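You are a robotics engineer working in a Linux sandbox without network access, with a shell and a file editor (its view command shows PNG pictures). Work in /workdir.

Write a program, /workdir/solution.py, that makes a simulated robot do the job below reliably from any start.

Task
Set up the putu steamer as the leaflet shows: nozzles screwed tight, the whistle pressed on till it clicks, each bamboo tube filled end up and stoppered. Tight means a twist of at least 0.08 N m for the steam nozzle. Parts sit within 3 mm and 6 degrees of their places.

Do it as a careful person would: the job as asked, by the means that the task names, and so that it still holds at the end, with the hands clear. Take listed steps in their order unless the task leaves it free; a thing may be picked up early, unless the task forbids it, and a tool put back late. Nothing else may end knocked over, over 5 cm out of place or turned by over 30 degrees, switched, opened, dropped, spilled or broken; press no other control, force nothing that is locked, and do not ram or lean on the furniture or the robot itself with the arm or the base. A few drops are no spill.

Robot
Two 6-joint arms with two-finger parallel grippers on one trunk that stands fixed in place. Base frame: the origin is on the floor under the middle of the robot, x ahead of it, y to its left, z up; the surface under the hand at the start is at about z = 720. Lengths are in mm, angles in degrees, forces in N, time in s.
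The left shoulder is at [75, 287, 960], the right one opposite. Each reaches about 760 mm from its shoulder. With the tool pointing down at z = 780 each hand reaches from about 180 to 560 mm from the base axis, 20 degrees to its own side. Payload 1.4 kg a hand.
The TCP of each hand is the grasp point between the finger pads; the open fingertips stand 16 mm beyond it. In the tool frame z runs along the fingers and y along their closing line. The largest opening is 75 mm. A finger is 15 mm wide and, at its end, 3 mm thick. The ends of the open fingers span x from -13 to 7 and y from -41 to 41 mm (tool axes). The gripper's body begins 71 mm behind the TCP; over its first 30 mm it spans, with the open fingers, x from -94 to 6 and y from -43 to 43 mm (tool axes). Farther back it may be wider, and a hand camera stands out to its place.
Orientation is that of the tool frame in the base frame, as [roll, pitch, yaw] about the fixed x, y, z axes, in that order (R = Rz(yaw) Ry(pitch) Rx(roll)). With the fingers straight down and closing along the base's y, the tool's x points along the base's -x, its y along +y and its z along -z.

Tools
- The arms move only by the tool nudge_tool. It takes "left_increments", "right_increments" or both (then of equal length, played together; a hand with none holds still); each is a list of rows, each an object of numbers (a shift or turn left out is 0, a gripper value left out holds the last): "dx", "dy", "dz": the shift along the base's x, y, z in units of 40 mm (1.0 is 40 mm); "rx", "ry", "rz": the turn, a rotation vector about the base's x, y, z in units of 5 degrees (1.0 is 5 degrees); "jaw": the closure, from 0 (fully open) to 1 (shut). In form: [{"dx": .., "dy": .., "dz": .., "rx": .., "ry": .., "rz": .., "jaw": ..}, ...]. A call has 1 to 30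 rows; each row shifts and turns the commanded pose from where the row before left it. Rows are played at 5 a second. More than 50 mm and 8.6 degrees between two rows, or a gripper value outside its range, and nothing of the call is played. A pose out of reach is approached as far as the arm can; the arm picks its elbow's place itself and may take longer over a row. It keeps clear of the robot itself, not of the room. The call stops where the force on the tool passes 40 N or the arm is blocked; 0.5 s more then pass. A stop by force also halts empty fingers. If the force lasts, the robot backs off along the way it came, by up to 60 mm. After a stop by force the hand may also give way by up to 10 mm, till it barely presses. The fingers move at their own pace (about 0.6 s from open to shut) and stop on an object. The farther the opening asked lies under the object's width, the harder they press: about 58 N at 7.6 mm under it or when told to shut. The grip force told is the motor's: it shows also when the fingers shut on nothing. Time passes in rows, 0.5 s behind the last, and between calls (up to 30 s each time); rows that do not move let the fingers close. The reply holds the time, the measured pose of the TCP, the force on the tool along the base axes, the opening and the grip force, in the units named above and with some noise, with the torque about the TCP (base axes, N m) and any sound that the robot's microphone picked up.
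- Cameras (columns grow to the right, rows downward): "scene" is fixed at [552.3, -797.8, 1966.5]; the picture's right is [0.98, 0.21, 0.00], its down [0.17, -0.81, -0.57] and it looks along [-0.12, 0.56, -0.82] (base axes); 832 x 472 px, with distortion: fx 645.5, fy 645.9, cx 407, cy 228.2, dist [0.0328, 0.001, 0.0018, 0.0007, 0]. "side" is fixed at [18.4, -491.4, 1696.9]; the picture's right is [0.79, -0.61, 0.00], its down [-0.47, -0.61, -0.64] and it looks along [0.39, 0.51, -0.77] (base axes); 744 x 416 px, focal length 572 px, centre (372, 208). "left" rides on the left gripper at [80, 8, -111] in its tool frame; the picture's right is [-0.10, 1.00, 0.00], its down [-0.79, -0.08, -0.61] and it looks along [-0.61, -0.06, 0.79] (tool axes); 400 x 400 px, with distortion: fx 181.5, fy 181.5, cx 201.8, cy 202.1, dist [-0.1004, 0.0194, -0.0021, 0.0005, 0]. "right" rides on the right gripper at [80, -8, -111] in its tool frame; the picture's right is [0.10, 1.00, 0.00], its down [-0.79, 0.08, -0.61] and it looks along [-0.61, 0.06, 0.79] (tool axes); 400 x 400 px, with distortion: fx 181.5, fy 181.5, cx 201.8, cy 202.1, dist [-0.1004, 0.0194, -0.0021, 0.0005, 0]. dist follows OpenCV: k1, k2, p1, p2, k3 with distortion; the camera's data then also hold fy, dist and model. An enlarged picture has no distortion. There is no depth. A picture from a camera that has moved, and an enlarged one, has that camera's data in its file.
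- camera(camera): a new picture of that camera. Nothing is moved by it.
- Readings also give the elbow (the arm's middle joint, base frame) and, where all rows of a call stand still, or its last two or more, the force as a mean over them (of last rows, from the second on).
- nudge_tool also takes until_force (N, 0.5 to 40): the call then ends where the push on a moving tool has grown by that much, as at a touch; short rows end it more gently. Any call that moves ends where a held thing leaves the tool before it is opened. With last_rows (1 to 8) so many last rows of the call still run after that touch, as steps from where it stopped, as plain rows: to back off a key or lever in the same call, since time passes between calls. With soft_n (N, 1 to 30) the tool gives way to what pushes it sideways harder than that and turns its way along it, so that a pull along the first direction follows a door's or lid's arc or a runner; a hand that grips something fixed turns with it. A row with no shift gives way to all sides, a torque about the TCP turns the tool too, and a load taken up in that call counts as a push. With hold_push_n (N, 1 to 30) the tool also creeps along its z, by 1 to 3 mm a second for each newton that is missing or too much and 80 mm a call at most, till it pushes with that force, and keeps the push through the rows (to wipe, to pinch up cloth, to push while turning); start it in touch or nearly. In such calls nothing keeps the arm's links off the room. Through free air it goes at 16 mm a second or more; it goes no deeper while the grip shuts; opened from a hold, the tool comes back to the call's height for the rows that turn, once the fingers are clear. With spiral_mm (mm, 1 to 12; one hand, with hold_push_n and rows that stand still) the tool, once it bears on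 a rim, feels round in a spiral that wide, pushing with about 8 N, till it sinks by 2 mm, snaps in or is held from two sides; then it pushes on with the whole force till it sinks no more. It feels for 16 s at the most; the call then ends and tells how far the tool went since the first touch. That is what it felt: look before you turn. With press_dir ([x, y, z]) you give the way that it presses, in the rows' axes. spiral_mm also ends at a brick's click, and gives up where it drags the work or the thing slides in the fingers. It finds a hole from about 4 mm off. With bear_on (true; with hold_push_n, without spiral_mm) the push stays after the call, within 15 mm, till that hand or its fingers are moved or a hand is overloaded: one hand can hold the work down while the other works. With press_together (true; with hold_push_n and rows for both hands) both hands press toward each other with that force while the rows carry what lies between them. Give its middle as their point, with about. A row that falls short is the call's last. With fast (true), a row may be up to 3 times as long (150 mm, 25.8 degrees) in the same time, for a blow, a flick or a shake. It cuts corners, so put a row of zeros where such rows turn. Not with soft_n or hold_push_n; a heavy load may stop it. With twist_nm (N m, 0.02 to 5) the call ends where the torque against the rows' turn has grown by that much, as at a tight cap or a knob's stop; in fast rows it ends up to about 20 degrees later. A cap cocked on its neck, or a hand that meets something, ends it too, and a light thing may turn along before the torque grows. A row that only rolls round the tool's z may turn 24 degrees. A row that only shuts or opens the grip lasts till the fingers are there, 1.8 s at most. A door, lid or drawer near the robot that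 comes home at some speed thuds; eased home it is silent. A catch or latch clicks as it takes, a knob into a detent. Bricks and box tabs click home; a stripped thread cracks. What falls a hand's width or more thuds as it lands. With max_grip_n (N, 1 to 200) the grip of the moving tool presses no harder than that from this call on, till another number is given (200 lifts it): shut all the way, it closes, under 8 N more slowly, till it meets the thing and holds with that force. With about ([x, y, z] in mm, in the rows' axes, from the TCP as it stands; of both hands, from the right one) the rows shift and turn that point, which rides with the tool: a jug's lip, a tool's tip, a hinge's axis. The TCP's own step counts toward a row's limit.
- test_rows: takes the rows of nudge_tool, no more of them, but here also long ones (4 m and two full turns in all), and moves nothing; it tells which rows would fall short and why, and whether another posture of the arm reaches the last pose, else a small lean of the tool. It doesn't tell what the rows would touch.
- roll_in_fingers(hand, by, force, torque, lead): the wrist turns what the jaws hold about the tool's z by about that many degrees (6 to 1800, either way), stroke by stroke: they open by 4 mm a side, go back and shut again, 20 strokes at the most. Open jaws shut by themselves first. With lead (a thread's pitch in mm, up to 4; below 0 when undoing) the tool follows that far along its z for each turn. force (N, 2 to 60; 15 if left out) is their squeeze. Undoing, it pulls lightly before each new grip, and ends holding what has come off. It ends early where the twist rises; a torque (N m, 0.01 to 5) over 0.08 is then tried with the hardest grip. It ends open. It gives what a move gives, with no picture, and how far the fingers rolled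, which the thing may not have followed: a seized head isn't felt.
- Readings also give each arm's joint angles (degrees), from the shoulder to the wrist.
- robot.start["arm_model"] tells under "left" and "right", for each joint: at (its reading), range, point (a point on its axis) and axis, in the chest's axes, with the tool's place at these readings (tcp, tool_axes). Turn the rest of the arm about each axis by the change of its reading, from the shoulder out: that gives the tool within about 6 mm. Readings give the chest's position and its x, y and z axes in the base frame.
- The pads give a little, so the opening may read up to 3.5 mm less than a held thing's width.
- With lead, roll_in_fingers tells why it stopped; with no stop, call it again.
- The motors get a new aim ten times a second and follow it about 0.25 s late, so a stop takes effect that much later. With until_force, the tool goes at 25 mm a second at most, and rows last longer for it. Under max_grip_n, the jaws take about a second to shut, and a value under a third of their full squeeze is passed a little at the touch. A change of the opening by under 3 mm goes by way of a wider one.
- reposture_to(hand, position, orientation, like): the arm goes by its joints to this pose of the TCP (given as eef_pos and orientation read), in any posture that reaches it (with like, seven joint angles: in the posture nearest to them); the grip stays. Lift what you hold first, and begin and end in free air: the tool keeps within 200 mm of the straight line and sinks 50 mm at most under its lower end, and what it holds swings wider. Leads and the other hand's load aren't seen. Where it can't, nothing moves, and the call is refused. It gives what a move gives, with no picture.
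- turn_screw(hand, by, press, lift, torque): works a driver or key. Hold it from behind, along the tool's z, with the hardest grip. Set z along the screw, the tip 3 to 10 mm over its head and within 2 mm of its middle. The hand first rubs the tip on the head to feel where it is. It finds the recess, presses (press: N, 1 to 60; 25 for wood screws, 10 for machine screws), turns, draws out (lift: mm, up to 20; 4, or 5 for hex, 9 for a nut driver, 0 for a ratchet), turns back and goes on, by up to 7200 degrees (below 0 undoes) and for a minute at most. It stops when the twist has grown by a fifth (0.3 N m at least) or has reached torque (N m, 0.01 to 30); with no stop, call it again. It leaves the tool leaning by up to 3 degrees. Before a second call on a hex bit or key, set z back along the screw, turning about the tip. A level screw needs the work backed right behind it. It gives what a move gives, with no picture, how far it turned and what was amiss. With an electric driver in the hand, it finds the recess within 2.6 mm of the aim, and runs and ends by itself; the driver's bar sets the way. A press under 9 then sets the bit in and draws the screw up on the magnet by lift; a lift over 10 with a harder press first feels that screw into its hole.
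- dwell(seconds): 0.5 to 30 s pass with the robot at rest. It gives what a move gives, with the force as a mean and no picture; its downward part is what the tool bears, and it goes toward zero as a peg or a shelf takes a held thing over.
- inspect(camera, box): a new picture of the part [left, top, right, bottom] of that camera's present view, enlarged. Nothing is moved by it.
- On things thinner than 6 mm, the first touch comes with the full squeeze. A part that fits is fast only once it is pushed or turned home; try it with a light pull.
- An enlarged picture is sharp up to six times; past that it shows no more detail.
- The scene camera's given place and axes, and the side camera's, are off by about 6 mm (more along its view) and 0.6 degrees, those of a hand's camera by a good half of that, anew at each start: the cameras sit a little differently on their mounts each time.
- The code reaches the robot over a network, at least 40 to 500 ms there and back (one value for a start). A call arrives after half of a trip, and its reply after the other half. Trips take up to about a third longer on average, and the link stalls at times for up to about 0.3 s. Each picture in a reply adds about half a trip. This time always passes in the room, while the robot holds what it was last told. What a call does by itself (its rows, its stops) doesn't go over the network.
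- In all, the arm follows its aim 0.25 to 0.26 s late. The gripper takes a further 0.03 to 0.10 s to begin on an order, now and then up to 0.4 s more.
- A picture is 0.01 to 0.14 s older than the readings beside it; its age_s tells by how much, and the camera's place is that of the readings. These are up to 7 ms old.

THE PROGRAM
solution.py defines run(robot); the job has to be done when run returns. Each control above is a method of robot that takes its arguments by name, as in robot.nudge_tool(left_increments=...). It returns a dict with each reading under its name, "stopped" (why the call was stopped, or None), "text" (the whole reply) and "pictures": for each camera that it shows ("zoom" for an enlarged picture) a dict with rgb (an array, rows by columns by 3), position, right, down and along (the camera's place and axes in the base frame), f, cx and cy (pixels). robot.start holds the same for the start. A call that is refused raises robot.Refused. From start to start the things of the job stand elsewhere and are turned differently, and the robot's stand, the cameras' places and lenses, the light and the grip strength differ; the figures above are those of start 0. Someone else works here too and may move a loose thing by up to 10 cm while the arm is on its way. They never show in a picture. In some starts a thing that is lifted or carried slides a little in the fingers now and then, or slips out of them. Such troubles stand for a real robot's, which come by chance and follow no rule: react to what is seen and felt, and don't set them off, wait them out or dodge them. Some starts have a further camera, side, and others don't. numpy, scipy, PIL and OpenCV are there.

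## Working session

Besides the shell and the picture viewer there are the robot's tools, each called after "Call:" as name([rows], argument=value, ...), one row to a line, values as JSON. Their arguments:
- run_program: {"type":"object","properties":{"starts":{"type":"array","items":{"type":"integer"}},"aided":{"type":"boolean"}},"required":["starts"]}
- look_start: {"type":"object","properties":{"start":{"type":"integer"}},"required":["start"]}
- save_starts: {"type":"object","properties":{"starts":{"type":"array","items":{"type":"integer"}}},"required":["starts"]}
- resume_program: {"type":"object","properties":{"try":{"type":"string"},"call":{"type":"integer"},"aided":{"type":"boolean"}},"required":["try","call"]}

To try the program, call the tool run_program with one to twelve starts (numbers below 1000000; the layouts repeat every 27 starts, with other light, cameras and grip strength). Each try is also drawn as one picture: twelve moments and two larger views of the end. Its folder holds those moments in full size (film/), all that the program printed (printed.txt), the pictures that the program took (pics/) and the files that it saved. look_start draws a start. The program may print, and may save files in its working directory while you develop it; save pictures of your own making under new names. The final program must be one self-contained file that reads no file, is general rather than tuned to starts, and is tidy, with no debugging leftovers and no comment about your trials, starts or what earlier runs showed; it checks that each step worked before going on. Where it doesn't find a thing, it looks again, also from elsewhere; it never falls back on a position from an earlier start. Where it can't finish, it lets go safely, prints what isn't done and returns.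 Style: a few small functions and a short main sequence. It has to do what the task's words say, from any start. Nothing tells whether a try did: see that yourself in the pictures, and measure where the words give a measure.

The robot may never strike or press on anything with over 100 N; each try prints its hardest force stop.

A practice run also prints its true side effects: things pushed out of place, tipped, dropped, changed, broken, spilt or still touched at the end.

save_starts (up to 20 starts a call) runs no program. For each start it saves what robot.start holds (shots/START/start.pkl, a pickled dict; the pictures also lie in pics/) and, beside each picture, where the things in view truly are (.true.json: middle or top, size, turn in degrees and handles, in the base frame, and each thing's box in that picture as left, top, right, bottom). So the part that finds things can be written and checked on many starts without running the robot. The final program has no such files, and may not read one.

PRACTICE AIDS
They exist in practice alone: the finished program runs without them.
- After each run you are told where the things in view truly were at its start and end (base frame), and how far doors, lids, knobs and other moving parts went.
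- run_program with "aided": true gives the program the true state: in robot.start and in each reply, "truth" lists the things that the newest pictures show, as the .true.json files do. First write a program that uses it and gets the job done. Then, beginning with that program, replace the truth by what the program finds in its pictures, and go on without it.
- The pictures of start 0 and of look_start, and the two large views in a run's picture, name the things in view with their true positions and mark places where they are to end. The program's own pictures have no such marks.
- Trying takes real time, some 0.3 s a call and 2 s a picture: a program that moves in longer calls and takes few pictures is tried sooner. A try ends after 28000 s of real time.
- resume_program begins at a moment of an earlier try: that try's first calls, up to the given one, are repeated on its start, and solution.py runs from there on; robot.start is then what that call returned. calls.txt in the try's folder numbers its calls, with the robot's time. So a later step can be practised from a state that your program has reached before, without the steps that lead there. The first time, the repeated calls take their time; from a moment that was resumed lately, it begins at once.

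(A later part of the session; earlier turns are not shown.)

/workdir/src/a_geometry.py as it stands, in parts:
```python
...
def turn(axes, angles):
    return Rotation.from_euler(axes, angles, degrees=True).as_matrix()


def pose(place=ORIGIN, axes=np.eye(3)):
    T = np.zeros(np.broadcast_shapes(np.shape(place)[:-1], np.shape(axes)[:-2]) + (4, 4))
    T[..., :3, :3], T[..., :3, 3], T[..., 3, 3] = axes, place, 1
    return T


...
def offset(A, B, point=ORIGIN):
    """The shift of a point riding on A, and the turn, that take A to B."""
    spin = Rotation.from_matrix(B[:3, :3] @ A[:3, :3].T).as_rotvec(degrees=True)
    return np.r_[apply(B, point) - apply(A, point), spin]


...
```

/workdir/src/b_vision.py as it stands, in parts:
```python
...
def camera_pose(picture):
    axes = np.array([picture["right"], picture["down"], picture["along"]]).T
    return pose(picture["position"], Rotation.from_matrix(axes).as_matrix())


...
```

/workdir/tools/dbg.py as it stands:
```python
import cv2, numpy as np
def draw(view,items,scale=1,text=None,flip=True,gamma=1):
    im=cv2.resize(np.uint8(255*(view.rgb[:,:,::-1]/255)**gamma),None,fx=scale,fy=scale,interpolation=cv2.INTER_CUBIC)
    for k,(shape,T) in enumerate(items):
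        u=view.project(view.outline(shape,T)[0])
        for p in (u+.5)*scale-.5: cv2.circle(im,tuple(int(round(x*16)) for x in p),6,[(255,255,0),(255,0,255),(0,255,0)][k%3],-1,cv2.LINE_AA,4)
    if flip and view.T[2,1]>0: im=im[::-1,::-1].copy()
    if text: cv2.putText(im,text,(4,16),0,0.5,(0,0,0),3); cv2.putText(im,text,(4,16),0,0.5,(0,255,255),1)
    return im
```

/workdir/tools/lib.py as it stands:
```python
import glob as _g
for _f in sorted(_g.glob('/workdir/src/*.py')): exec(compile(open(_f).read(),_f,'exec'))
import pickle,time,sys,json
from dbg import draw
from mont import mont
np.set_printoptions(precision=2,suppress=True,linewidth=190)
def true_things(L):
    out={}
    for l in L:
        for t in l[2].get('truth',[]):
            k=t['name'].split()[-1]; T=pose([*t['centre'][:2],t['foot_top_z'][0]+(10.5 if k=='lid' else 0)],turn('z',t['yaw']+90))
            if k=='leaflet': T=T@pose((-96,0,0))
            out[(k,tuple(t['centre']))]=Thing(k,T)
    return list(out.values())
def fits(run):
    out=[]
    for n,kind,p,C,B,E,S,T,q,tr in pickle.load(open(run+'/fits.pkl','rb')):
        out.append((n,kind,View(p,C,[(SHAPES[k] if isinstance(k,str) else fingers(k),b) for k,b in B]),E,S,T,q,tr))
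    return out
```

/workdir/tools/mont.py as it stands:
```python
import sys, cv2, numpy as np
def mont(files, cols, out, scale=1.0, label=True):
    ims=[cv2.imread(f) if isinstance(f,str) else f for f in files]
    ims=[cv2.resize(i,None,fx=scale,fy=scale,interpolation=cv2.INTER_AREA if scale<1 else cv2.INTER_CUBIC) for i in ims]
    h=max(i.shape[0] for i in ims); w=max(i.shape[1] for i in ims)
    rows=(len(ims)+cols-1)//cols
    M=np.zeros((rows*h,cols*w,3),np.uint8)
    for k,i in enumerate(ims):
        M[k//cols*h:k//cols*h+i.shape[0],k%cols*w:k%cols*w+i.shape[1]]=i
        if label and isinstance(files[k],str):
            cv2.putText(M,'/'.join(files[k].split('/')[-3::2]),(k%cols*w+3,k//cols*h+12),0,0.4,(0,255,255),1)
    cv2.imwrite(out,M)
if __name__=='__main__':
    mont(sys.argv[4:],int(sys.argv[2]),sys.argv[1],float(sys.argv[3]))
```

Call:
run_program(starts=[28,30,33,34,36,39], aided=true)

```text
start 28: the program ran to its end; ended at 141 s after 125 calls; force stops 0; side effects: none; picture: runs/016_start28/film.png
truly, at the start (base frame, mm): putu boiler middle [521.0, -2.0, 760.0], turned -88.0 degrees; boiler lid middle [508.0, 357.0, 750.0], turned -88.0 degrees; bamboo tube middle [520.0, -212.0, 756.0], turned -88.0 degrees; wooden stopper middle [440.0, -214.0, 740.0], turned -88.0 degrees; bamboo tube middle [523.0, -289.0, 756.0], turned -88.0 degrees; wooden stopper middle [443.0, -292.0, 740.0], turned -88.0 degrees; bamboo tube middle [525.0, -367.0, 756.0], turned -88.0 degrees; wooden stopper middle [552.0, -447.0, 740.0], turned 2.0 degrees; steam nozzle middle [552.0, 175.0, 737.0], turned 5.0 degrees; steam nozzle middle [318.0, 206.0, 733.0], turned -49.0 degrees; steam nozzle middle [410.0, -25.0, 733.0],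 turned 105.0 degrees; steam whistle middle [457.0, -443.0, 742.0], turned -71.0 degrees; red putu tray middle [510.0, 312.0, 726.0], turned -88.0 degrees; red bamboo tray middle [490.0, -323.0, 726.0], turned -88.0 degrees
truly, at the end (base frame, mm): putu boiler middle [521.0, -2.0, 760.0], turned -88.0 degrees; boiler lid middle [508.0, 357.0, 750.0], turned -88.0 degrees; bamboo tube middle [520.0, -212.0, 756.0], turned -88.0 degrees; wooden stopper middle [440.0, -214.0, 740.0], turned -88.0 degrees; bamboo tube middle [523.0, -289.0, 756.0], turned -88.0 degrees; wooden stopper middle [443.0, -292.0, 740.0], turned -88.0 degrees; bamboo tube middle [525.0, -367.0, 756.0], turned -88.0 degrees; wooden stopper middle [552.0, -447.0, 740.0], turned 2.0 degrees; steam nozzle middle [552.0, 175.0, 737.0], turned 5.0 degrees; steam nozzle middle [318.0, 206.0, 733.0], turned -49.0 degrees; steam nozzle middle [410.0, -25.0, 733.0], turned 105.0 degrees; steam whistle middle [457.0, -443.0, 742.0], turned -71.0 degrees; red bamboo tray middle [490.0, -323.0, 726.0], turned -88.0 degrees; red putu tray middle [510.0, 312.0, 726.0], turned -88.0 degrees

start 30: the program ran to its end; ended at 36 s after 27 calls; force stops 0; side effects: none; picture: runs/016_start30/film.png
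truly, at the start (base frame, mm): putu boiler middle [564.0, 101.0, 760.0], turned -94.0 degrees; boiler lid middle [494.0, 470.0, 750.0], turned -102.0 degrees; bamboo tube middle [574.0, -99.0, 756.0], turned -95.0 degrees; wooden stopper middle [493.0, -68.0, 740.0], turned 47.0 degrees; bamboo tube middle [567.0, -177.0, 756.0], turned -95.0 degrees; wooden stopper middle [502.0, -174.0, 740.0], turned 132.0 degrees; bamboo tube middle [516.0, -330.0, 756.0], turned -68.0 degrees; wooden stopper middle [447.0, -448.0, 736.0], turned 151.0 degrees; steam nozzle middle [428.0, 150.0, 733.0], turned -147.0 degrees; steam nozzle middle [726.0, 345.0, 733.0], turned -87.0 degrees; steam nozzle middle [437.0, 90.0, 733.0], turned 169.0 degrees; steam whistle middle [572.0, -338.0, 742.0], turned 41.0 degrees; red putu tray middle [485.0, 426.0, 726.0], turned -102.0 degrees; red bamboo tray middle [530.0, -206.0, 726.0], turned -95.0 degrees
truly, at the end (base frame, mm): putu boiler middle [564.0, 101.0, 760.0], turned -94.0 degrees; boiler lid middle [494.0, 470.0, 750.0], turned -102.0 degrees; bamboo tube middle [574.0, -99.0, 756.0], turned -95.0 degrees; wooden stopper middle [493.0, -68.0, 740.0], turned 47.0 degrees; bamboo tube middle [567.0, -177.0, 756.0], turned -95.0 degrees; wooden stopper middle [502.0, -174.0, 740.0], turned 132.0 degrees; bamboo tube middle [516.0, -330.0, 756.0], turned -68.0 degrees; wooden stopper middle [447.0, -448.0, 736.0], turned 151.0 degrees; steam nozzle middle [428.0, 150.0, 733.0], turned -147.0 degrees; steam nozzle middle [726.0, 345.0, 733.0], turned -87.0 degrees; steam nozzle middle [437.0, 90.0, 733.0], turned 169.0 degrees; steam whistle middle [572.0, -338.0, 742.0], turned 41.0 degrees; red bamboo tray middle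 [530.0, -206.0, 726.0], turned -95.0 degrees; red putu tray middle [485.0, 426.0, 726.0], turned -102.0 degrees

start 33: the program ran to its end; ended at 43 s after 30 calls; force stops 0; side effects: none; picture: runs/016_start33/film.png
truly, at the start (base frame, mm): putu boiler middle [530.0, 97.0, 760.0], turned -88.0 degrees; boiler lid middle [444.0, 461.0, 750.0], turned -81.0 degrees; bamboo tube middle [538.0, -141.0, 756.0], turned 21.0 degrees; wooden stopper middle [454.0, -107.0, 740.0], turned 59.0 degrees; bamboo tube middle [521.0, -222.0, 756.0], turned -91.0 degrees; wooden stopper middle [441.0, -222.0, 740.0], turned -91.0 degrees; bamboo tube middle [521.0, -300.0, 756.0], turned -91.0 degrees; wooden stopper middle [626.0, -272.0, 736.0], turned -111.0 degrees; steam nozzle middle [413.0, 107.0, 733.0], turned 142.0 degrees; steam nozzle middle [676.0, 331.0, 733.0], turned 69.0 degrees; steam nozzle middle [399.0, 222.0, 733.0], turned 63.0 degrees; steam whistle middle [521.0, -365.0, 742.0], turned -124.0 degrees; red putu tray middle [451.0, 417.0, 726.0], turned -81.0 degrees; red bamboo tray middle [487.0, -254.0, 726.0], turned -91.0 degrees; steamer leaflet middle [757.0, 31.0, 853.0], turned -99.0 degrees
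truly, at the end (base frame, mm): putu boiler middle [530.0, 97.0, 760.0], turned -88.0 degrees; boiler lid middle [444.0, 461.0, 750.0], turned -81.0 degrees; bamboo tube middle [538.0, -141.0, 756.0], turned 21.0 degrees; wooden stopper middle [454.0, -107.0, 740.0], turned 59.0 degrees; bamboo tube middle [521.0, -222.0, 756.0], turned -91.0 degrees; wooden stopper middle [441.0, -222.0, 740.0], turned -91.0 degrees; bamboo tube middle [521.0, -300.0, 756.0], turned -91.0 degrees; wooden stopper middle [626.0, -272.0, 736.0], turned -111.0 degrees; steam nozzle middle [413.0, 107.0, 733.0], turned 142.0 degrees; steam nozzle middle [676.0, 331.0, 733.0], turned 69.0 degrees; steam nozzle middle [399.0, 222.0, 733.0], turned 63.0 degrees; steam whistle middle [521.0, -365.0, 742.0], turned -124.0 degrees; red putu tray middle [451.0, 417.0, 726.0], turned -81.0 degrees; red bamboo tray middle [487.0, -254.0, 726.0], turned -91.0 degrees; steamer leaflet middle [757.0, 31.0, 853.0], turned -99.0 degrees

start 34: the program ran to its end; ended at 247 s after 185 calls; force stops 0; side effects: none; picture: runs/016_start34/film.png
truly, at the start (base frame, mm): putu boiler middle [563.0, -10.0, 760.0], turned -85.0 degrees; boiler lid middle [513.0, 351.0, 750.0], turned -87.0 degrees; bamboo tube middle [373.0, -160.0, 752.0], turned -25.0 degrees; wooden stopper middle [497.0, -206.0, 740.0], turned -90.0 degrees; bamboo tube middle [577.0, -284.0, 756.0], turned -90.0 degrees; wooden stopper middle [497.0, -284.0, 740.0], turned -90.0 degrees; bamboo tube middle [582.0, -348.0, 756.0], turned 159.0 degrees; wooden stopper middle [497.0, -362.0, 740.0], turned -90.0 degrees; steam nozzle middle [397.0, -98.0, 733.0], turned -84.0 degrees; steam nozzle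 middle [562.0, 158.0, 737.0], turned 158.0 degrees; steam nozzle middle [436.0, 40.0, 733.0], turned -52.0 degrees; steam whistle middle [490.0, -424.0, 742.0], turned 14.0 degrees; red putu tray middle [515.0, 306.0, 726.0], turned -87.0 degrees
truly, at the end (base frame, mm): putu boiler middle [563.0, -10.0, 760.0], turned -85.0 degrees; boiler lid middle [513.0, 351.0, 750.0], turned -87.0 degrees; bamboo tube middle [373.0, -160.0, 752.0], turned -25.0 degrees; wooden stopper middle [497.0, -206.0, 740.0], turned -90.0 degrees; bamboo tube middle [577.0, -284.0, 756.0], turned -90.0 degrees; wooden stopper middle [497.0, -284.0, 740.0], turned -90.0 degrees; bamboo tube middle [582.0, -348.0, 756.0], turned 159.0 degrees; wooden stopper middle [497.0, -362.0, 740.0], turned -90.0 degrees; steam nozzle middle [397.0, -98.0, 733.0], turned -84.0 degrees; steam nozzle middle [562.0, 158.0, 737.0], turned 158.0 degrees; steam nozzle middle [436.0, 40.0, 733.0], turned -52.0 degrees; steam whistle middle [490.0, -424.0, 742.0], turned 14.0 degrees; red putu tray middle [515.0, 306.0, 726.0], turned -87.0 degrees; red bamboo tray middle [543.0, -316.0, 726.0], turned -90.0 degrees

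start 36: the program ran to its end; ended at 148 s after 151 calls; force stops 0; side effects: none; picture: runs/016_start36/film.png
truly, at the start (base frame, mm): putu boiler middle [515.0, 148.0, 760.0], turned -90.0 degrees; boiler lid middle [508.0, 547.0, 750.0], turned -91.0 degrees; bamboo tube middle [527.0, -56.0, 756.0], turned -90.0 degrees; wooden stopper middle [457.0, -30.0, 740.0], turned -125.0 degrees; bamboo tube middle [527.0, -134.0, 756.0], turned -90.0 degrees; wooden stopper middle [461.0, -134.0, 740.0], turned 114.0 degrees; bamboo tube middle [518.0, -237.0, 756.0], turned -93.0 degrees; wooden stopper middle [433.0, -261.0, 740.0], turned -3.0 degrees; steam nozzle middle [285.0, 310.0, 733.0], turned -163.0 degrees; steam nozzle middle [419.0, 352.0, 738.0], turned -121.0 degrees; steam nozzle middle [408.0, 184.0, 733.0], turned 97.0 degrees; steam whistle middle [714.0, -155.0, 738.0], turned -44.0 degrees; red putu tray middle [507.0, 502.0, 726.0], turned -91.0 degrees; red bamboo tray middle [493.0, -166.0, 726.0], turned -90.0 degrees
truly, at the end (base frame, mm): putu boiler middle [515.0, 148.0, 760.0], turned -90.0 degrees; boiler lid middle [508.0, 547.0, 750.0], turned -91.0 degrees; bamboo tube middle [527.0, -56.0, 756.0], turned -90.0 degrees; wooden stopper middle [457.0, -30.0, 740.0], turned -125.0 degrees; bamboo tube middle [527.0, -134.0, 756.0], turned -90.0 degrees; wooden stopper middle [461.0, -134.0, 740.0], turned 114.0 degrees; bamboo tube middle [518.0, -237.0, 756.0], turned -93.0 degrees; wooden stopper middle [433.0, -261.0, 740.0], turned -3.0 degrees; steam nozzle middle [285.0, 310.0, 733.0], turned -163.0 degrees; steam nozzle middle [419.0, 352.0, 738.0], turned -121.0 degrees; steam nozzle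 middle [408.0, 184.0, 733.0], turned 97.0 degrees; steam whistle middle [714.0, -155.0, 738.0], turned -44.0 degrees; red putu tray middle [507.0, 502.0, 726.0], turned -91.0 degrees; mixer bowl middle [792.0, -625.0, 1031.0], turned -90.0 degrees

start 39: the program ran to its end; ended at 152 s after 121 calls; force stops 0; side effects: none; picture: runs/016_start39/film.png
truly, at the start (base frame, mm): putu boiler middle [529.0, -59.0, 760.0], turned -94.0 degrees; boiler lid middle [498.0, 294.0, 750.0], turned -93.0 degrees; bamboo tube middle [498.0, -229.0, 756.0], turned 90.0 degrees; wooden stopper middle [425.0, -263.0, 740.0], turned -178.0 degrees; bamboo tube middle [527.0, -334.0, 756.0], turned -90.0 degrees; wooden stopper middle [457.0, -352.0, 740.0], turned 145.0 degrees; bamboo tube middle [517.0, -422.0, 756.0], turned 100.0 degrees; wooden stopper middle [496.0, -494.0, 740.0], turned 40.0 degrees; steam nozzle middle [298.0, 125.0, 733.0], turned 136.0 degrees; steam nozzle middle [383.0, -68.0, 733.0], turned -73.0 degrees; steam nozzle middle [547.0, 128.0, 737.0], turned -93.0 degrees; steam whistle middle [567.0, -464.0, 742.0], turned 147.0 degrees; red bamboo tray middle [493.0, -366.0, 726.0], turned -90.0 degrees; red putu tray middle [496.0, 249.0, 726.0], turned -93.0 degrees
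truly, at the end (base frame, mm): putu boiler middle [529.0, -59.0, 760.0], turned -94.0 degrees; boiler lid middle [498.0, 294.0, 750.0], turned -93.0 degrees; bamboo tube middle [498.0, -229.0, 756.0], turned 90.0 degrees; wooden stopper middle [425.0, -263.0, 740.0], turned -178.0 degrees; bamboo tube middle [527.0, -334.0, 756.0], turned -90.0 degrees; wooden stopper middle [457.0, -352.0, 740.0], turned 145.0 degrees; bamboo tube middle [517.0, -422.0, 756.0], turned 100.0 degrees; wooden stopper middle [496.0, -494.0, 740.0], turned 40.0 degrees; steam nozzle middle [298.0, 125.0, 733.0], turned 136.0 degrees; steam nozzle middle [383.0, -68.0, 733.0], turned -73.0 degrees; steam nozzle middle [547.0, 128.0, 737.0], turned -93.0 degrees; steam whistle middle [567.0, -464.0, 742.0], turned 147.0 degrees; red bamboo tray middle [493.0, -366.0, 726.0], turned -90.0 degrees; red putu tray middle [496.0, 249.0, 726.0], turned -93.0 degrees
```

```bash
cd /workdir && for d in runs/016*; do echo == $d; grep -E "SEEN|FOUND|Error|Setback:|END" $d/log.txt | cut -c1-260; done
```

```text
== runs/016_start28
15 SEEN l bo0.79(31) [bo0.72] [bo0.65]
24 SEEN r bo0.79(9) [bo0.73] [bo0.69]
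53 SEEN l le0.82(-1) le0.84(-1) le0.80(-1)
62 SEEN r le0.89(-1) le0.79(-1) le0.79(-1)
71 SEEN l li0.82(3) li0.83(3) li0.82(3)
80 SEEN r [li0.69] [li0.52] [li0.55]
99 SEEN l no0.90(4) no0.84(3) no0.81(5) [tu0.67] [wh0.43] [tu0.42] [tu0.41]
125 SEEN r tu0.94(4) tu0.93(4) tu0.94(4) st0.91(4) no0.82(6) wh0.87(5) st0.85(5) st0.80(4) [tu0.49] [wh0.31] [tu0.40] [st0.32] [wh0.39] [st0.37]
125 FOUND 13
125 END cpu 86.830562634
== runs/016_start30
15 SEEN l bo0.70(21) [bo0.71] [bo0.61]
24 SEEN r [bo0.59] [bo0.67] [bo0.48]
<run_path>.Setback: the boiler is not where it was
27 END cpu 21.413600468
== runs/016_start33
15 SEEN l [bo0.78] [bo0.70] bo0.67(23)
24 SEEN r bo0.64(35) [bo0.61] [bo0.61]
<run_path>.Setback: the boiler is not where it was
30 END cpu 22.537217302
== runs/016_start34
68 SEEN l bo0.84(44) [bo0.68] [bo0.65]
77 SEEN r bo0.85(44) [bo0.53] [bo0.39]
112 SEEN l le0.93(-1) le0.93(-1) le0.83(-1)
121 SEEN r le0.95(-1) le0.86(-1) le0.78(-1)
130 SEEN l li0.79(8) li0.79(8) li0.79(8)
139 SEEN r [li0.50] [li0.46] [li0.48]
158 SEEN l no0.89(12) no0.76(12) no0.68(16) [tu0.24] [st0.26] [tu0.31] [no0.35]
185 SEEN r tu0.94(5) tu0.95(4) tu0.92(5) st0.85(5) wh0.84(5) st0.80(5) st0.81(5) no0.75(6) no0.74(8) [wh0.50] [tu0.45] [st0.39] [tu0.47] [st0.43] [wh0.36]
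185 FOUND 13
185 END cpu 87.514003637
== runs/016_start36
15 SEEN l bo0.79(5) [bo0.72] [bo0.46]
24 SEEN r bo0.57(33) [bo0.55] [bo0.60]
51 SEEN l le0.87(-1) le0.77(-1) le0.85(-1)
60 SEEN r le0.66(-1) le0.64(-1) le0.63(-1)
69 SEEN l li0.76(5) li0.77(5) [li0.72]
78 SEEN r [li0.73] [li0.58] [li0.78]
100 SEEN l tu0.94(5) no0.90(4) no0.87(4) no0.89(4) st0.81(5) [wh0.41] [wh0.41] [wh0.35] [st0.40] [no0.36]
123 SEEN r tu0.94(7) tu0.92(8) tu0.94(7) [tu0.61] st0.78(6) [tu0.61] st0.88(8) st0.86(7) [st0.47] [st0.36] [wh0.40]
138 SEEN l [wh0.41]
151 SEEN r wh0.63(15)
151 FOUND 13
151 END cpu 93.473193224
== runs/016_start39
15 SEEN l bo0.75(14) [bo0.66] [bo0.55]
24 SEEN r bo0.76(9) [bo0.72] [bo0.68]
51 SEEN l le0.91(-1) le0.80(-1) le0.72(-1)
60 SEEN r le0.82(-1) le0.73(-1) le0.71(-1)
69 SEEN l li0.80(4) li0.80(4) li0.80(4)
78 SEEN r [li0.69] [li0.69] [li0.66]
95 SEEN l no0.86(6) no0.86(6) no0.76(8) [tu0.51] [wh0.37]
121 SEEN r tu0.95(3) tu0.94(2) tu0.94(2) st0.85(3) no0.88(4) st0.87(3) st0.90(3) wh0.76(2) [tu0.37] [tu0.44] [st0.37] [wh0.36] [wh0.31] [st0.41]
121 FOUND 13
121 END cpu 87.240967386
```

```bash
cd /workdir && cat > tools/show.py <<'E'
import sys,glob,os
from mont import mont
if os.path.exists('v/a.png'): os.remove('v/a.png')
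out=[]
for a in sys.argv[1:]:
    if not a.isdigit(): fs=sorted(glob.glob(glob.glob(f'runs/{a}')[0]+'/fit/*.jpg'))
    else: out.append(min(fs,key=lambda f:abs(int(os.path.basename(f)[:4])-int(a))))
mont(out,4,'v/a.png',0.9,label=False)
E
python3 tools/show.py '016*30' 13 14 '016*33' 13 15 '016*36' 76 78 '016*28' 96 '016*36' 151; head -20 runs/016_start34/log.txt | cut -c1-170; grep learn runs/016_start34/log.txt; grep "see leaflet" runs/016_start{28,34,36,39}/log.txt | cut -c15-90
```

```text
1   mv l n13 [  1.5 229.   45.1   0.4 -11.9   0.5]  -> [ 318.2  330.8 1000.4] F[1.8 0.3 1. ] M[-0.01, 0.05, 0.03] w74.9 g0.0 t3 
2   mv l n3 [0 0 0 0 0 0] max_g=200 -> [ 318.2  330.8 1000.4] F[1.4 0.2 0.6] M[-0.02, 0.03, 0.03] w74.9 g0.0 t5 
4   mv l n6 [0 0 0 0 0 0]  -> [ 318.1  330.8 1000.4] F[1.2 0.2 0.8] M[0.03, 0.02, 0.02] w74.9 g0.0 t7 
6   mv l n6 [0 0 0 0 0 0]  -> [ 318.1  330.8 1000.3] F[1.2 0.1 0.5] M[0.0, 0.0, 0.04] w74.9 g0.1 t9 
8   mv l n6 [0 0 0 0 0 0]  -> [ 318.   330.7 1000.3] F[0.9 0.  0.3] M[0.0, 0.0, 0.03] w74.9 g0.2 t12 
10   mv l n6 [0 0 0 0 0 0]  -> [ 318.   330.7 1000.3] F[0.8 0.1 0.4] M[0.04, 0.0, 0.03] w74.9 g0.0 t14 
10  see fingers q0.85 at[319.  334.6 995.9] tilt168.3 d[ 1.   3.9 -4.4 -0.   0.   0. ] sd[0.3 0.1 0.5]
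11   mv r n11 [ 84.3 163.8 -22.3   0.4 -12.1   0.7]  -> [ 320.2 -330.5  999.2] F[ 1.7 -0.1  1.1] M[-0.01, 0.0, 0.01] w74.9 g0.0 t17 
12   mv r n3 [0 0 0 0 0 0] max_g=200 -> [ 320.1 -330.5  999.2] F[ 1.3 -0.2  0.8] M[-0.03, 0.03, 0.02] w74.9 g0.0 t18 
13  see fingers q0.83 at[ 322.7 -328.6  997.6] tilt168.3 d[ 2.9  1.7 -1.6  0.   0.  -0. ] sd[0.3 0.1 0.5]
15   mv l n6 [0 0 0 0 0 0]  -> [ 318.   330.7 1000.3] F[ 0.6 -0.2  0.3] M[0.02, 0.03, 0.02] w74.9 g0.0 t21 
17   mv l n6 [0 0 0 0 0 0]  -> [ 318.   330.7 1000.3] F[0.8 0.  0.3] M[0.0, -0.03, -0.01] w74.9 g0.1 t24 
19   mv l n6 [0 0 0 0 0 0]  -> [ 318.   330.7 1000.3] F[0.4 0.1 0.3] M[0.03, 0.04, -0.02] w74.9 g0.0 t26 
21   mv l n6 [0 0 0 0 0 0]  -> [ 318.   330.7 1000.3] F[0.4 0.2 0.1] M[0.0, 0.01, 0.04] w74.9 g0.1 t28 
23   mv l n6 [0 0 0 0 0 0]  -> [ 318.   330.7 1000.4] F[ 0.2 -0.1  0.1] M[-0.01, -0.04, 0.0] w74.9 g0.1 t32 
25   mv l n6 [0 0 0 0 0 0]  -> [ 318.   330.7 1000.4] F[ 0.5  0.1 -0. ] M[0.0, 0.0, 0.01] w74.9 g0.1 t34 
27   mv l n6 [0 0 0 0 0 0]  -> [ 318.   330.7 1000.4] F[ 0.3  0.1 -0.1] M[-0.01, 0.0, -0.01] w74.9 g0.0 t37 
29   mv l n6 [0 0 0 0 0 0]  -> [ 318.   330.7 1000.4] F[0.  0.1 0.2] M[0.03, 0.02, 0.02] w74.9 g0.0 t39 
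31   mv l n6 [0 0 0 0 0 0]  -> [ 318.   330.7 1000.4] F[0.3 0.  0.1] M[0.0, 0.05, 0.0] w74.9 g0.0 t43 
33   mv l n6 [0 0 0 0 0 0]  -> [ 318.   330.7 1000.4] F[ 0.3 -0.1  0.3] M[0.01, 0.04, 0.01] w74.9 g0.1 t46 
79    learn 1.1 [571.7  -1.7 719.9   9.6] [-0.   0.   0.1  2.2  2.8 -0.9 -0.   0.   1.6 -0.1  0.  -0.2 -0.   0.   0. ]
87    learn 5.0 [565.8 -11.3 720.    5.2] [ 0.   0.  -0.   1.6  1.4 -5.6 -0.   0.  -0.5  0.6  0.5  0.1 -0.1  0.   0. ]
89    learn 2.4 [566.8 -11.2 720.1   5.6] [ 0.   0.1  0.   1.4  1.6 -5.3 -0.   0.  -1.3  0.1  0.9  0.3 -0.  -0.   0. ]
91    learn 4.2 [566.7 -10.7 720.1   5.5] [ 0.  -0.2 -0.1  1.9  1.5 -5.5 -0.   0.  -2.   0.1  1.1  0.3  0.   0.   0. ]
94    learn 1.2 [567.3  -9.6 720.2   5.7] [-0.1 -0.1 -0.1 -3.8 -0.3 -1.8 -0.1 -0.7 -1.5  0.2 -0.1  0.1 -0.  -0.1  0. ]
96    learn 0.8 [567.5  -8.8 720.2   5.8] [-0.3  0.  -0.2 -4.  -0.1 -1.5  0.3 -1.  -1.9  0.4  0.2  0.2  0.1 -0.   0. ]
98    learn 2.1 [567.   -8.5 720.3   5.5] [-0.   0.1 -0.3 -4.1 -0.3 -1.9 -0.1 -1.9 -2.4 -0.4 -0.2  0.8 -0.   0.   0. ]
100    learn 0.5 [567.   -8.6 720.3   5.5] [-0.   0.  -0.4 -3.9 -0.3 -1.9 -0.  -1.8 -2.4 -0.4 -0.2  0.9 -0.   0.1  0. ]
28/log.txt:51  see leaflet q0.82 at[672.3  30.2 715.3] tilt0.3 d[ 3.4 -1.8 -
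28/log.txt:52  see leaflet q0.84 at[638.4  36.9 721.3] tilt0.8 d[-2.7  0.   
28/log.txt:53  see leaflet q0.80 at[629.2  39.1 722.9] tilt1.2 d[ 0.5 -1.   
28/log.txt:60  see leaflet q0.89 at[645.9  23.9 719.5] tilt1.5 d[ 0.1  0.1 -
28/log.txt:61  see leaflet q0.79 at[615.6  34.7 722. ] tilt1.8 d[ 1.7  4.3  
28/log.txt:62  see leaflet q0.79 at[621.1  14.3 722.9] tilt1.0 d[-0.6 -0.4  
34/log.txt:110  see leaflet q0.93 at[711.5 -40.9 702.1] tilt2.0 d[ 0.5  1.  
34/log.txt:111  see leaflet q0.93 at[683.9  11.8 712.3] tilt2.3 d[ 2.2 -1.  
34/log.txt:112  see leaflet q0.83 at[626.7 251.  699.1] tilt1.9 d[-21.   -1.
34/log.txt:119  see leaflet q0.95 at[681.8   5.3 723.1] tilt2.4 d[ 4.5  2.2 
34/log.txt:120  see leaflet q0.86 at[658.7  -1.  723.3] tilt0.9 d[-0.5  0.2 
34/log.txt:121  see leaflet q0.78 at[ 634.8 -247.3  720.2] tilt0.2 d[-0.1  0
36/log.txt:49  see leaflet q0.87 at[657.3 159.4 721.7] tilt2.2 d[ 1.2 -0.8 -
36/log.txt:50  see leaflet q0.77 at[639.3 252.6 720.4] tilt0.8 d[-1.3 -0.9 -
36/log.txt:51  see leaflet q0.85 at[647.9 156.8 729.9] tilt3.7 d[15.9 -5.9  
36/log.txt:58  see leaflet q0.66 at[ 299.5 -644.5  727.8] tilt4.1 d[ 5.2  1.
36/log.txt:59  see leaflet q0.64 at[620.3  58.4 721. ] tilt2.6 d[ 1.3  2.5 -
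36/log.txt:60  see leaflet q0.63 at[598.4  46.  724.2] tilt1.8 d[1.4 0.8 0.2
39/log.txt:49  see leaflet q0.91 at[612.8 -73.7 725.5] tilt3.9 d[ 3.7 -5.  -
39/log.txt:50  see leaflet q0.80 at[590.  -90.6 725.7] tilt1.8 d[-2.3  1.6  
39/log.txt:51  see leaflet q0.72 at[772.9 335.3 719.9] tilt0.2 d[-0.4 -0.  -
39/log.txt:58  see leaflet q0.82 at[ 633.4 -118.4  721.1] tilt2.1 d[ 1.1  0.
39/log.txt:59  see leaflet q0.73 at[ 646.2 -350.6  719.9] tilt0.2 d[ 0.2  0.
39/log.txt:60  see leaflet q0.71 at[ 644.2 -110.9  715.8] tilt3.0 d[-17.5  1
```

View /workdir/v/a.png

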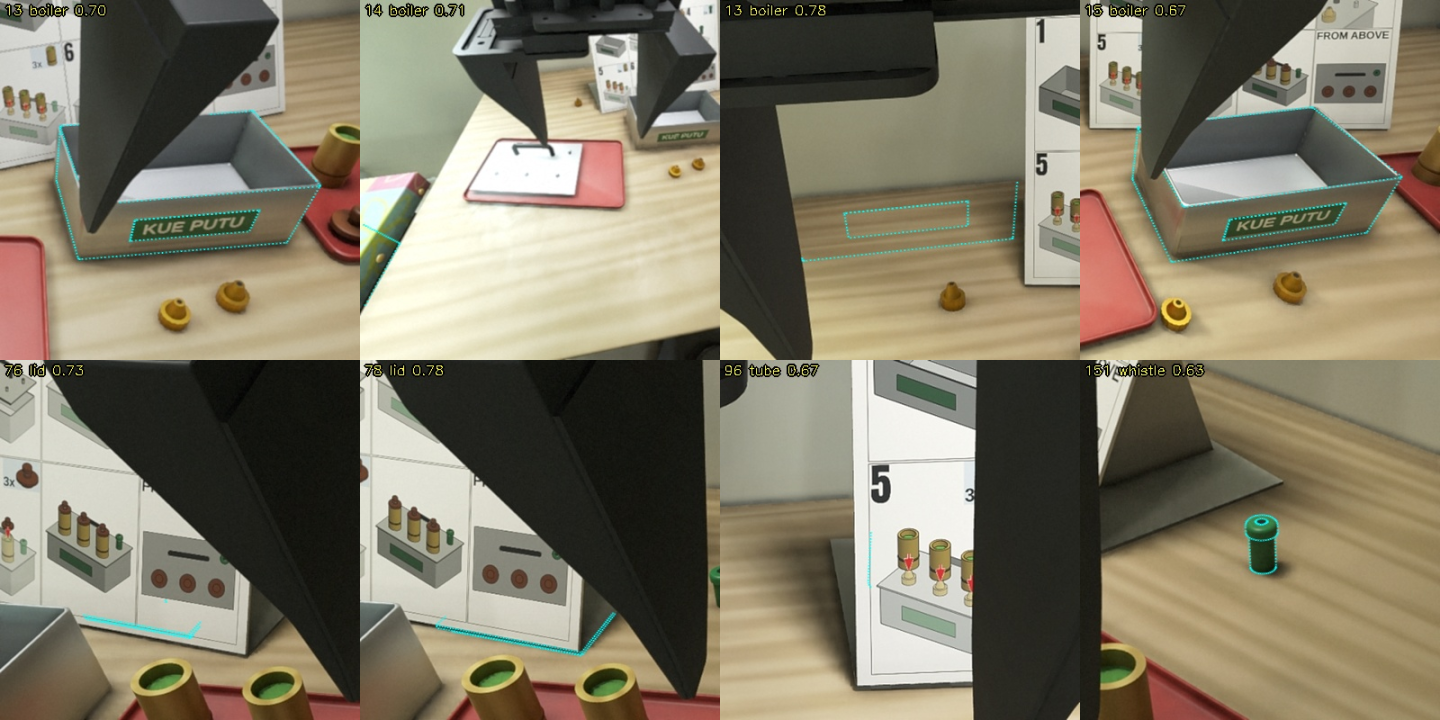

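```bash
cd /workdir && ls runs/016_start34/pics | head -5; cd tools; python3 - <<'E'
from lib import *
import glob
st,mv=pickle.load(open('/workdir/runs/016_start34/moves.pkl','rb'))
rp=lambda r,h='left':pose(r[h+'_eef_pos'],turn('xyz',r[h+'_orientation']))
print(st['left_eef_pos'],st['left_orientation'],st['left_joint angles'])
fs=sorted(glob.glob('/workdir/runs/016_start34/pics/*.json'))
for f in fs[:6]:
    j=json.load(open(f)); print(f[-20:],j['position'],j['along'], offset(pose(),inv(rp(st if '000' in f[-16:] else mv[1][3]))@camera_pose(j)))
for n in range(14):
    s=pickle.load(open(f'/workdir/shots/{n}/start.pkl','rb'))
    print(n,*[offset(pose(),inv(rp(s,h))@camera_pose(s['pictures'][h])).round(1) for h in('left','right')])
E
```

```text
000_left.json
000_left.png
000_right.json
000_right.png
000_scene.json
[318.5, 101.0, 954.9] [-179.6, 0.1, 179.8] [33.2, 19.6, 0.0, 87.2, 72.8, 89.7, 33.0]
4/pics/000_left.json [237.9, 110.4, 1065.2] [0.6107, -0.0673, -0.789] [  80.44    8.35 -110.5   -28.44  -31.4    91.68]
/pics/000_right.json [155.5, -499.9, 1133.2] [0.6086, 0.0486, -0.7921] [ 160.59 -602.7  -174.38  -30.31  -27.72   81.24]
/pics/000_scene.json [323.8, -726.7, 1598.3] [0.1583, 0.6124, -0.7745] [  -9.31 -832.15 -637.59    6.8   -56.38 -156.51]
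4/pics/000_side.json [-23.0, 816.3, 1145.3] [0.5346, -0.7912, -0.2969] [ 343.66  712.75 -195.98   70.01  -21.7   -29.43]
4/pics/003_zoom.json [216.5, 337.4, 1092.3] [0.7572, -0.0521, -0.6512] [  80.9     7.5  -110.59  -28.43  -31.33   91.66]
4/pics/006_zoom.json [216.5, 337.4, 1092.3] [0.7571, -0.0521, -0.6512] [  80.9     7.5  -110.59  -28.43  -31.33   91.66]
0 [  80.1    7.6 -110.8  -28.5  -31.3   91.7] [  80.5   -8.7 -111.   -30.6  -27.7   81.1]
1 [  80.6    7.6 -110.7  -28.5  -31.3   91.8] [  80.8   -7.6 -110.9  -30.6  -27.7   81.1]
2 [  80.3    8.3 -110.2  -28.4  -31.4   91.7] [  79.1   -7.4 -110.2  -30.5  -27.7   81.1]
3 [  80.6    7.9 -110.7  -28.4  -31.3   91.7] [  80.5   -8.1 -110.8  -30.5  -27.7   81.1]
4 [  80.4    7.6 -110.7  -28.4  -31.4   91.8] [  81.    -8.  -110.7  -30.5  -27.8   81.1]
5 [  80.5    7.8 -110.8  -28.4  -31.3   91.7] [  80.7   -8.6 -111.   -30.5  -27.6   81.1]
6 [  80.3    7.9 -110.5  -28.5  -31.3   91.8] [  80.8   -8.2 -111.   -30.6  -27.8   81.1]
7 [  81.5    7.8 -110.   -28.4  -31.4   91.7] [  80.1   -7.4 -110.8  -30.5  -27.8   81. ]
8 [  80.1    7.7 -110.6  -28.5  -31.4   91.8] [  79.9   -8.3 -110.7  -30.6  -27.7   81.2]
9 [  80.3    8.1 -111.   -28.4  -31.2   91.8] [  80.4   -8.3 -111.   -30.5  -27.5   81.2]
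10 [  80.3    7.9 -110.3  -28.5  -31.4   91.7] [  80.2   -8.5 -110.7  -30.6  -27.7   81.1]
11 [  80.7    7.9 -110.6  -28.4  -31.3   91.8] [  80.1   -7.2 -110.9  -30.5  -27.7   81.2]
12 [  80.7    8.  -110.8  -28.5  -31.5   91.7] [  80.3   -7.4 -111.   -30.6  -27.8   81.1]
13 [  80.6    8.1 -110.5  -28.4  -31.3   91.7] [  79.8   -7.7 -111.1  -30.6  -27.6   81.1]
```

```bash
cd /workdir && python3 tools/show.py '016*34' 79 87 89 91 ; grep -E "see nozzle" runs/016_start34/log.txt | cut -c1-160
```

```text
152  see nozzle q0.89 at[554.4 166.6 720.6] tilt0.6 d[ 0.7 -0.3 -0.9  0.5  0.1 -0. ] sd[1.8 0.9 2. ] ([562.0, 158.0, 737.0], 158.0, 0)
153  see nozzle q0.76 at[429.7  50.6 718.5] tilt0.4 d[ 1.6 -2.2 -3.2  0.3  0.3  0. ] sd[1.1 1.5 2. ] ([436.0, 40.0, 733.0], -52.0, 0)
154  see nozzle q0.68 at[390.9 -82.9 718.4] tilt0.2 d[ 1.3 -3.3 -3.   0.   0.2  0. ] sd[0.8 2.  1.8] ([397.0, -98.0, 733.0], -84.0, 0)
158  see nozzle q0.35 at[269.7 651.4 722.6] tilt1.1 d[-0.4  0.1  0.8 -1.1 -0.  -0. ] sd[0.4 1.9 2.3]
178  see nozzle q0.75 at[391.2 -99.1 720.8] tilt0.1 d[ 0.6  0.8 -1.3  0.1 -0.1  0. ] sd[1.  1.3 2. ] ([397.0, -98.0, 733.0], -84.0, 0)
179  see nozzle q0.74 at[428.5  38.1 720.3] tilt0.8 d[ 0.7  1.3 -1.5  0.8 -0.2  0. ] sd[1.1 1.9 1.8] ([436.0, 40.0, 733.0], -52.0, 0)
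```

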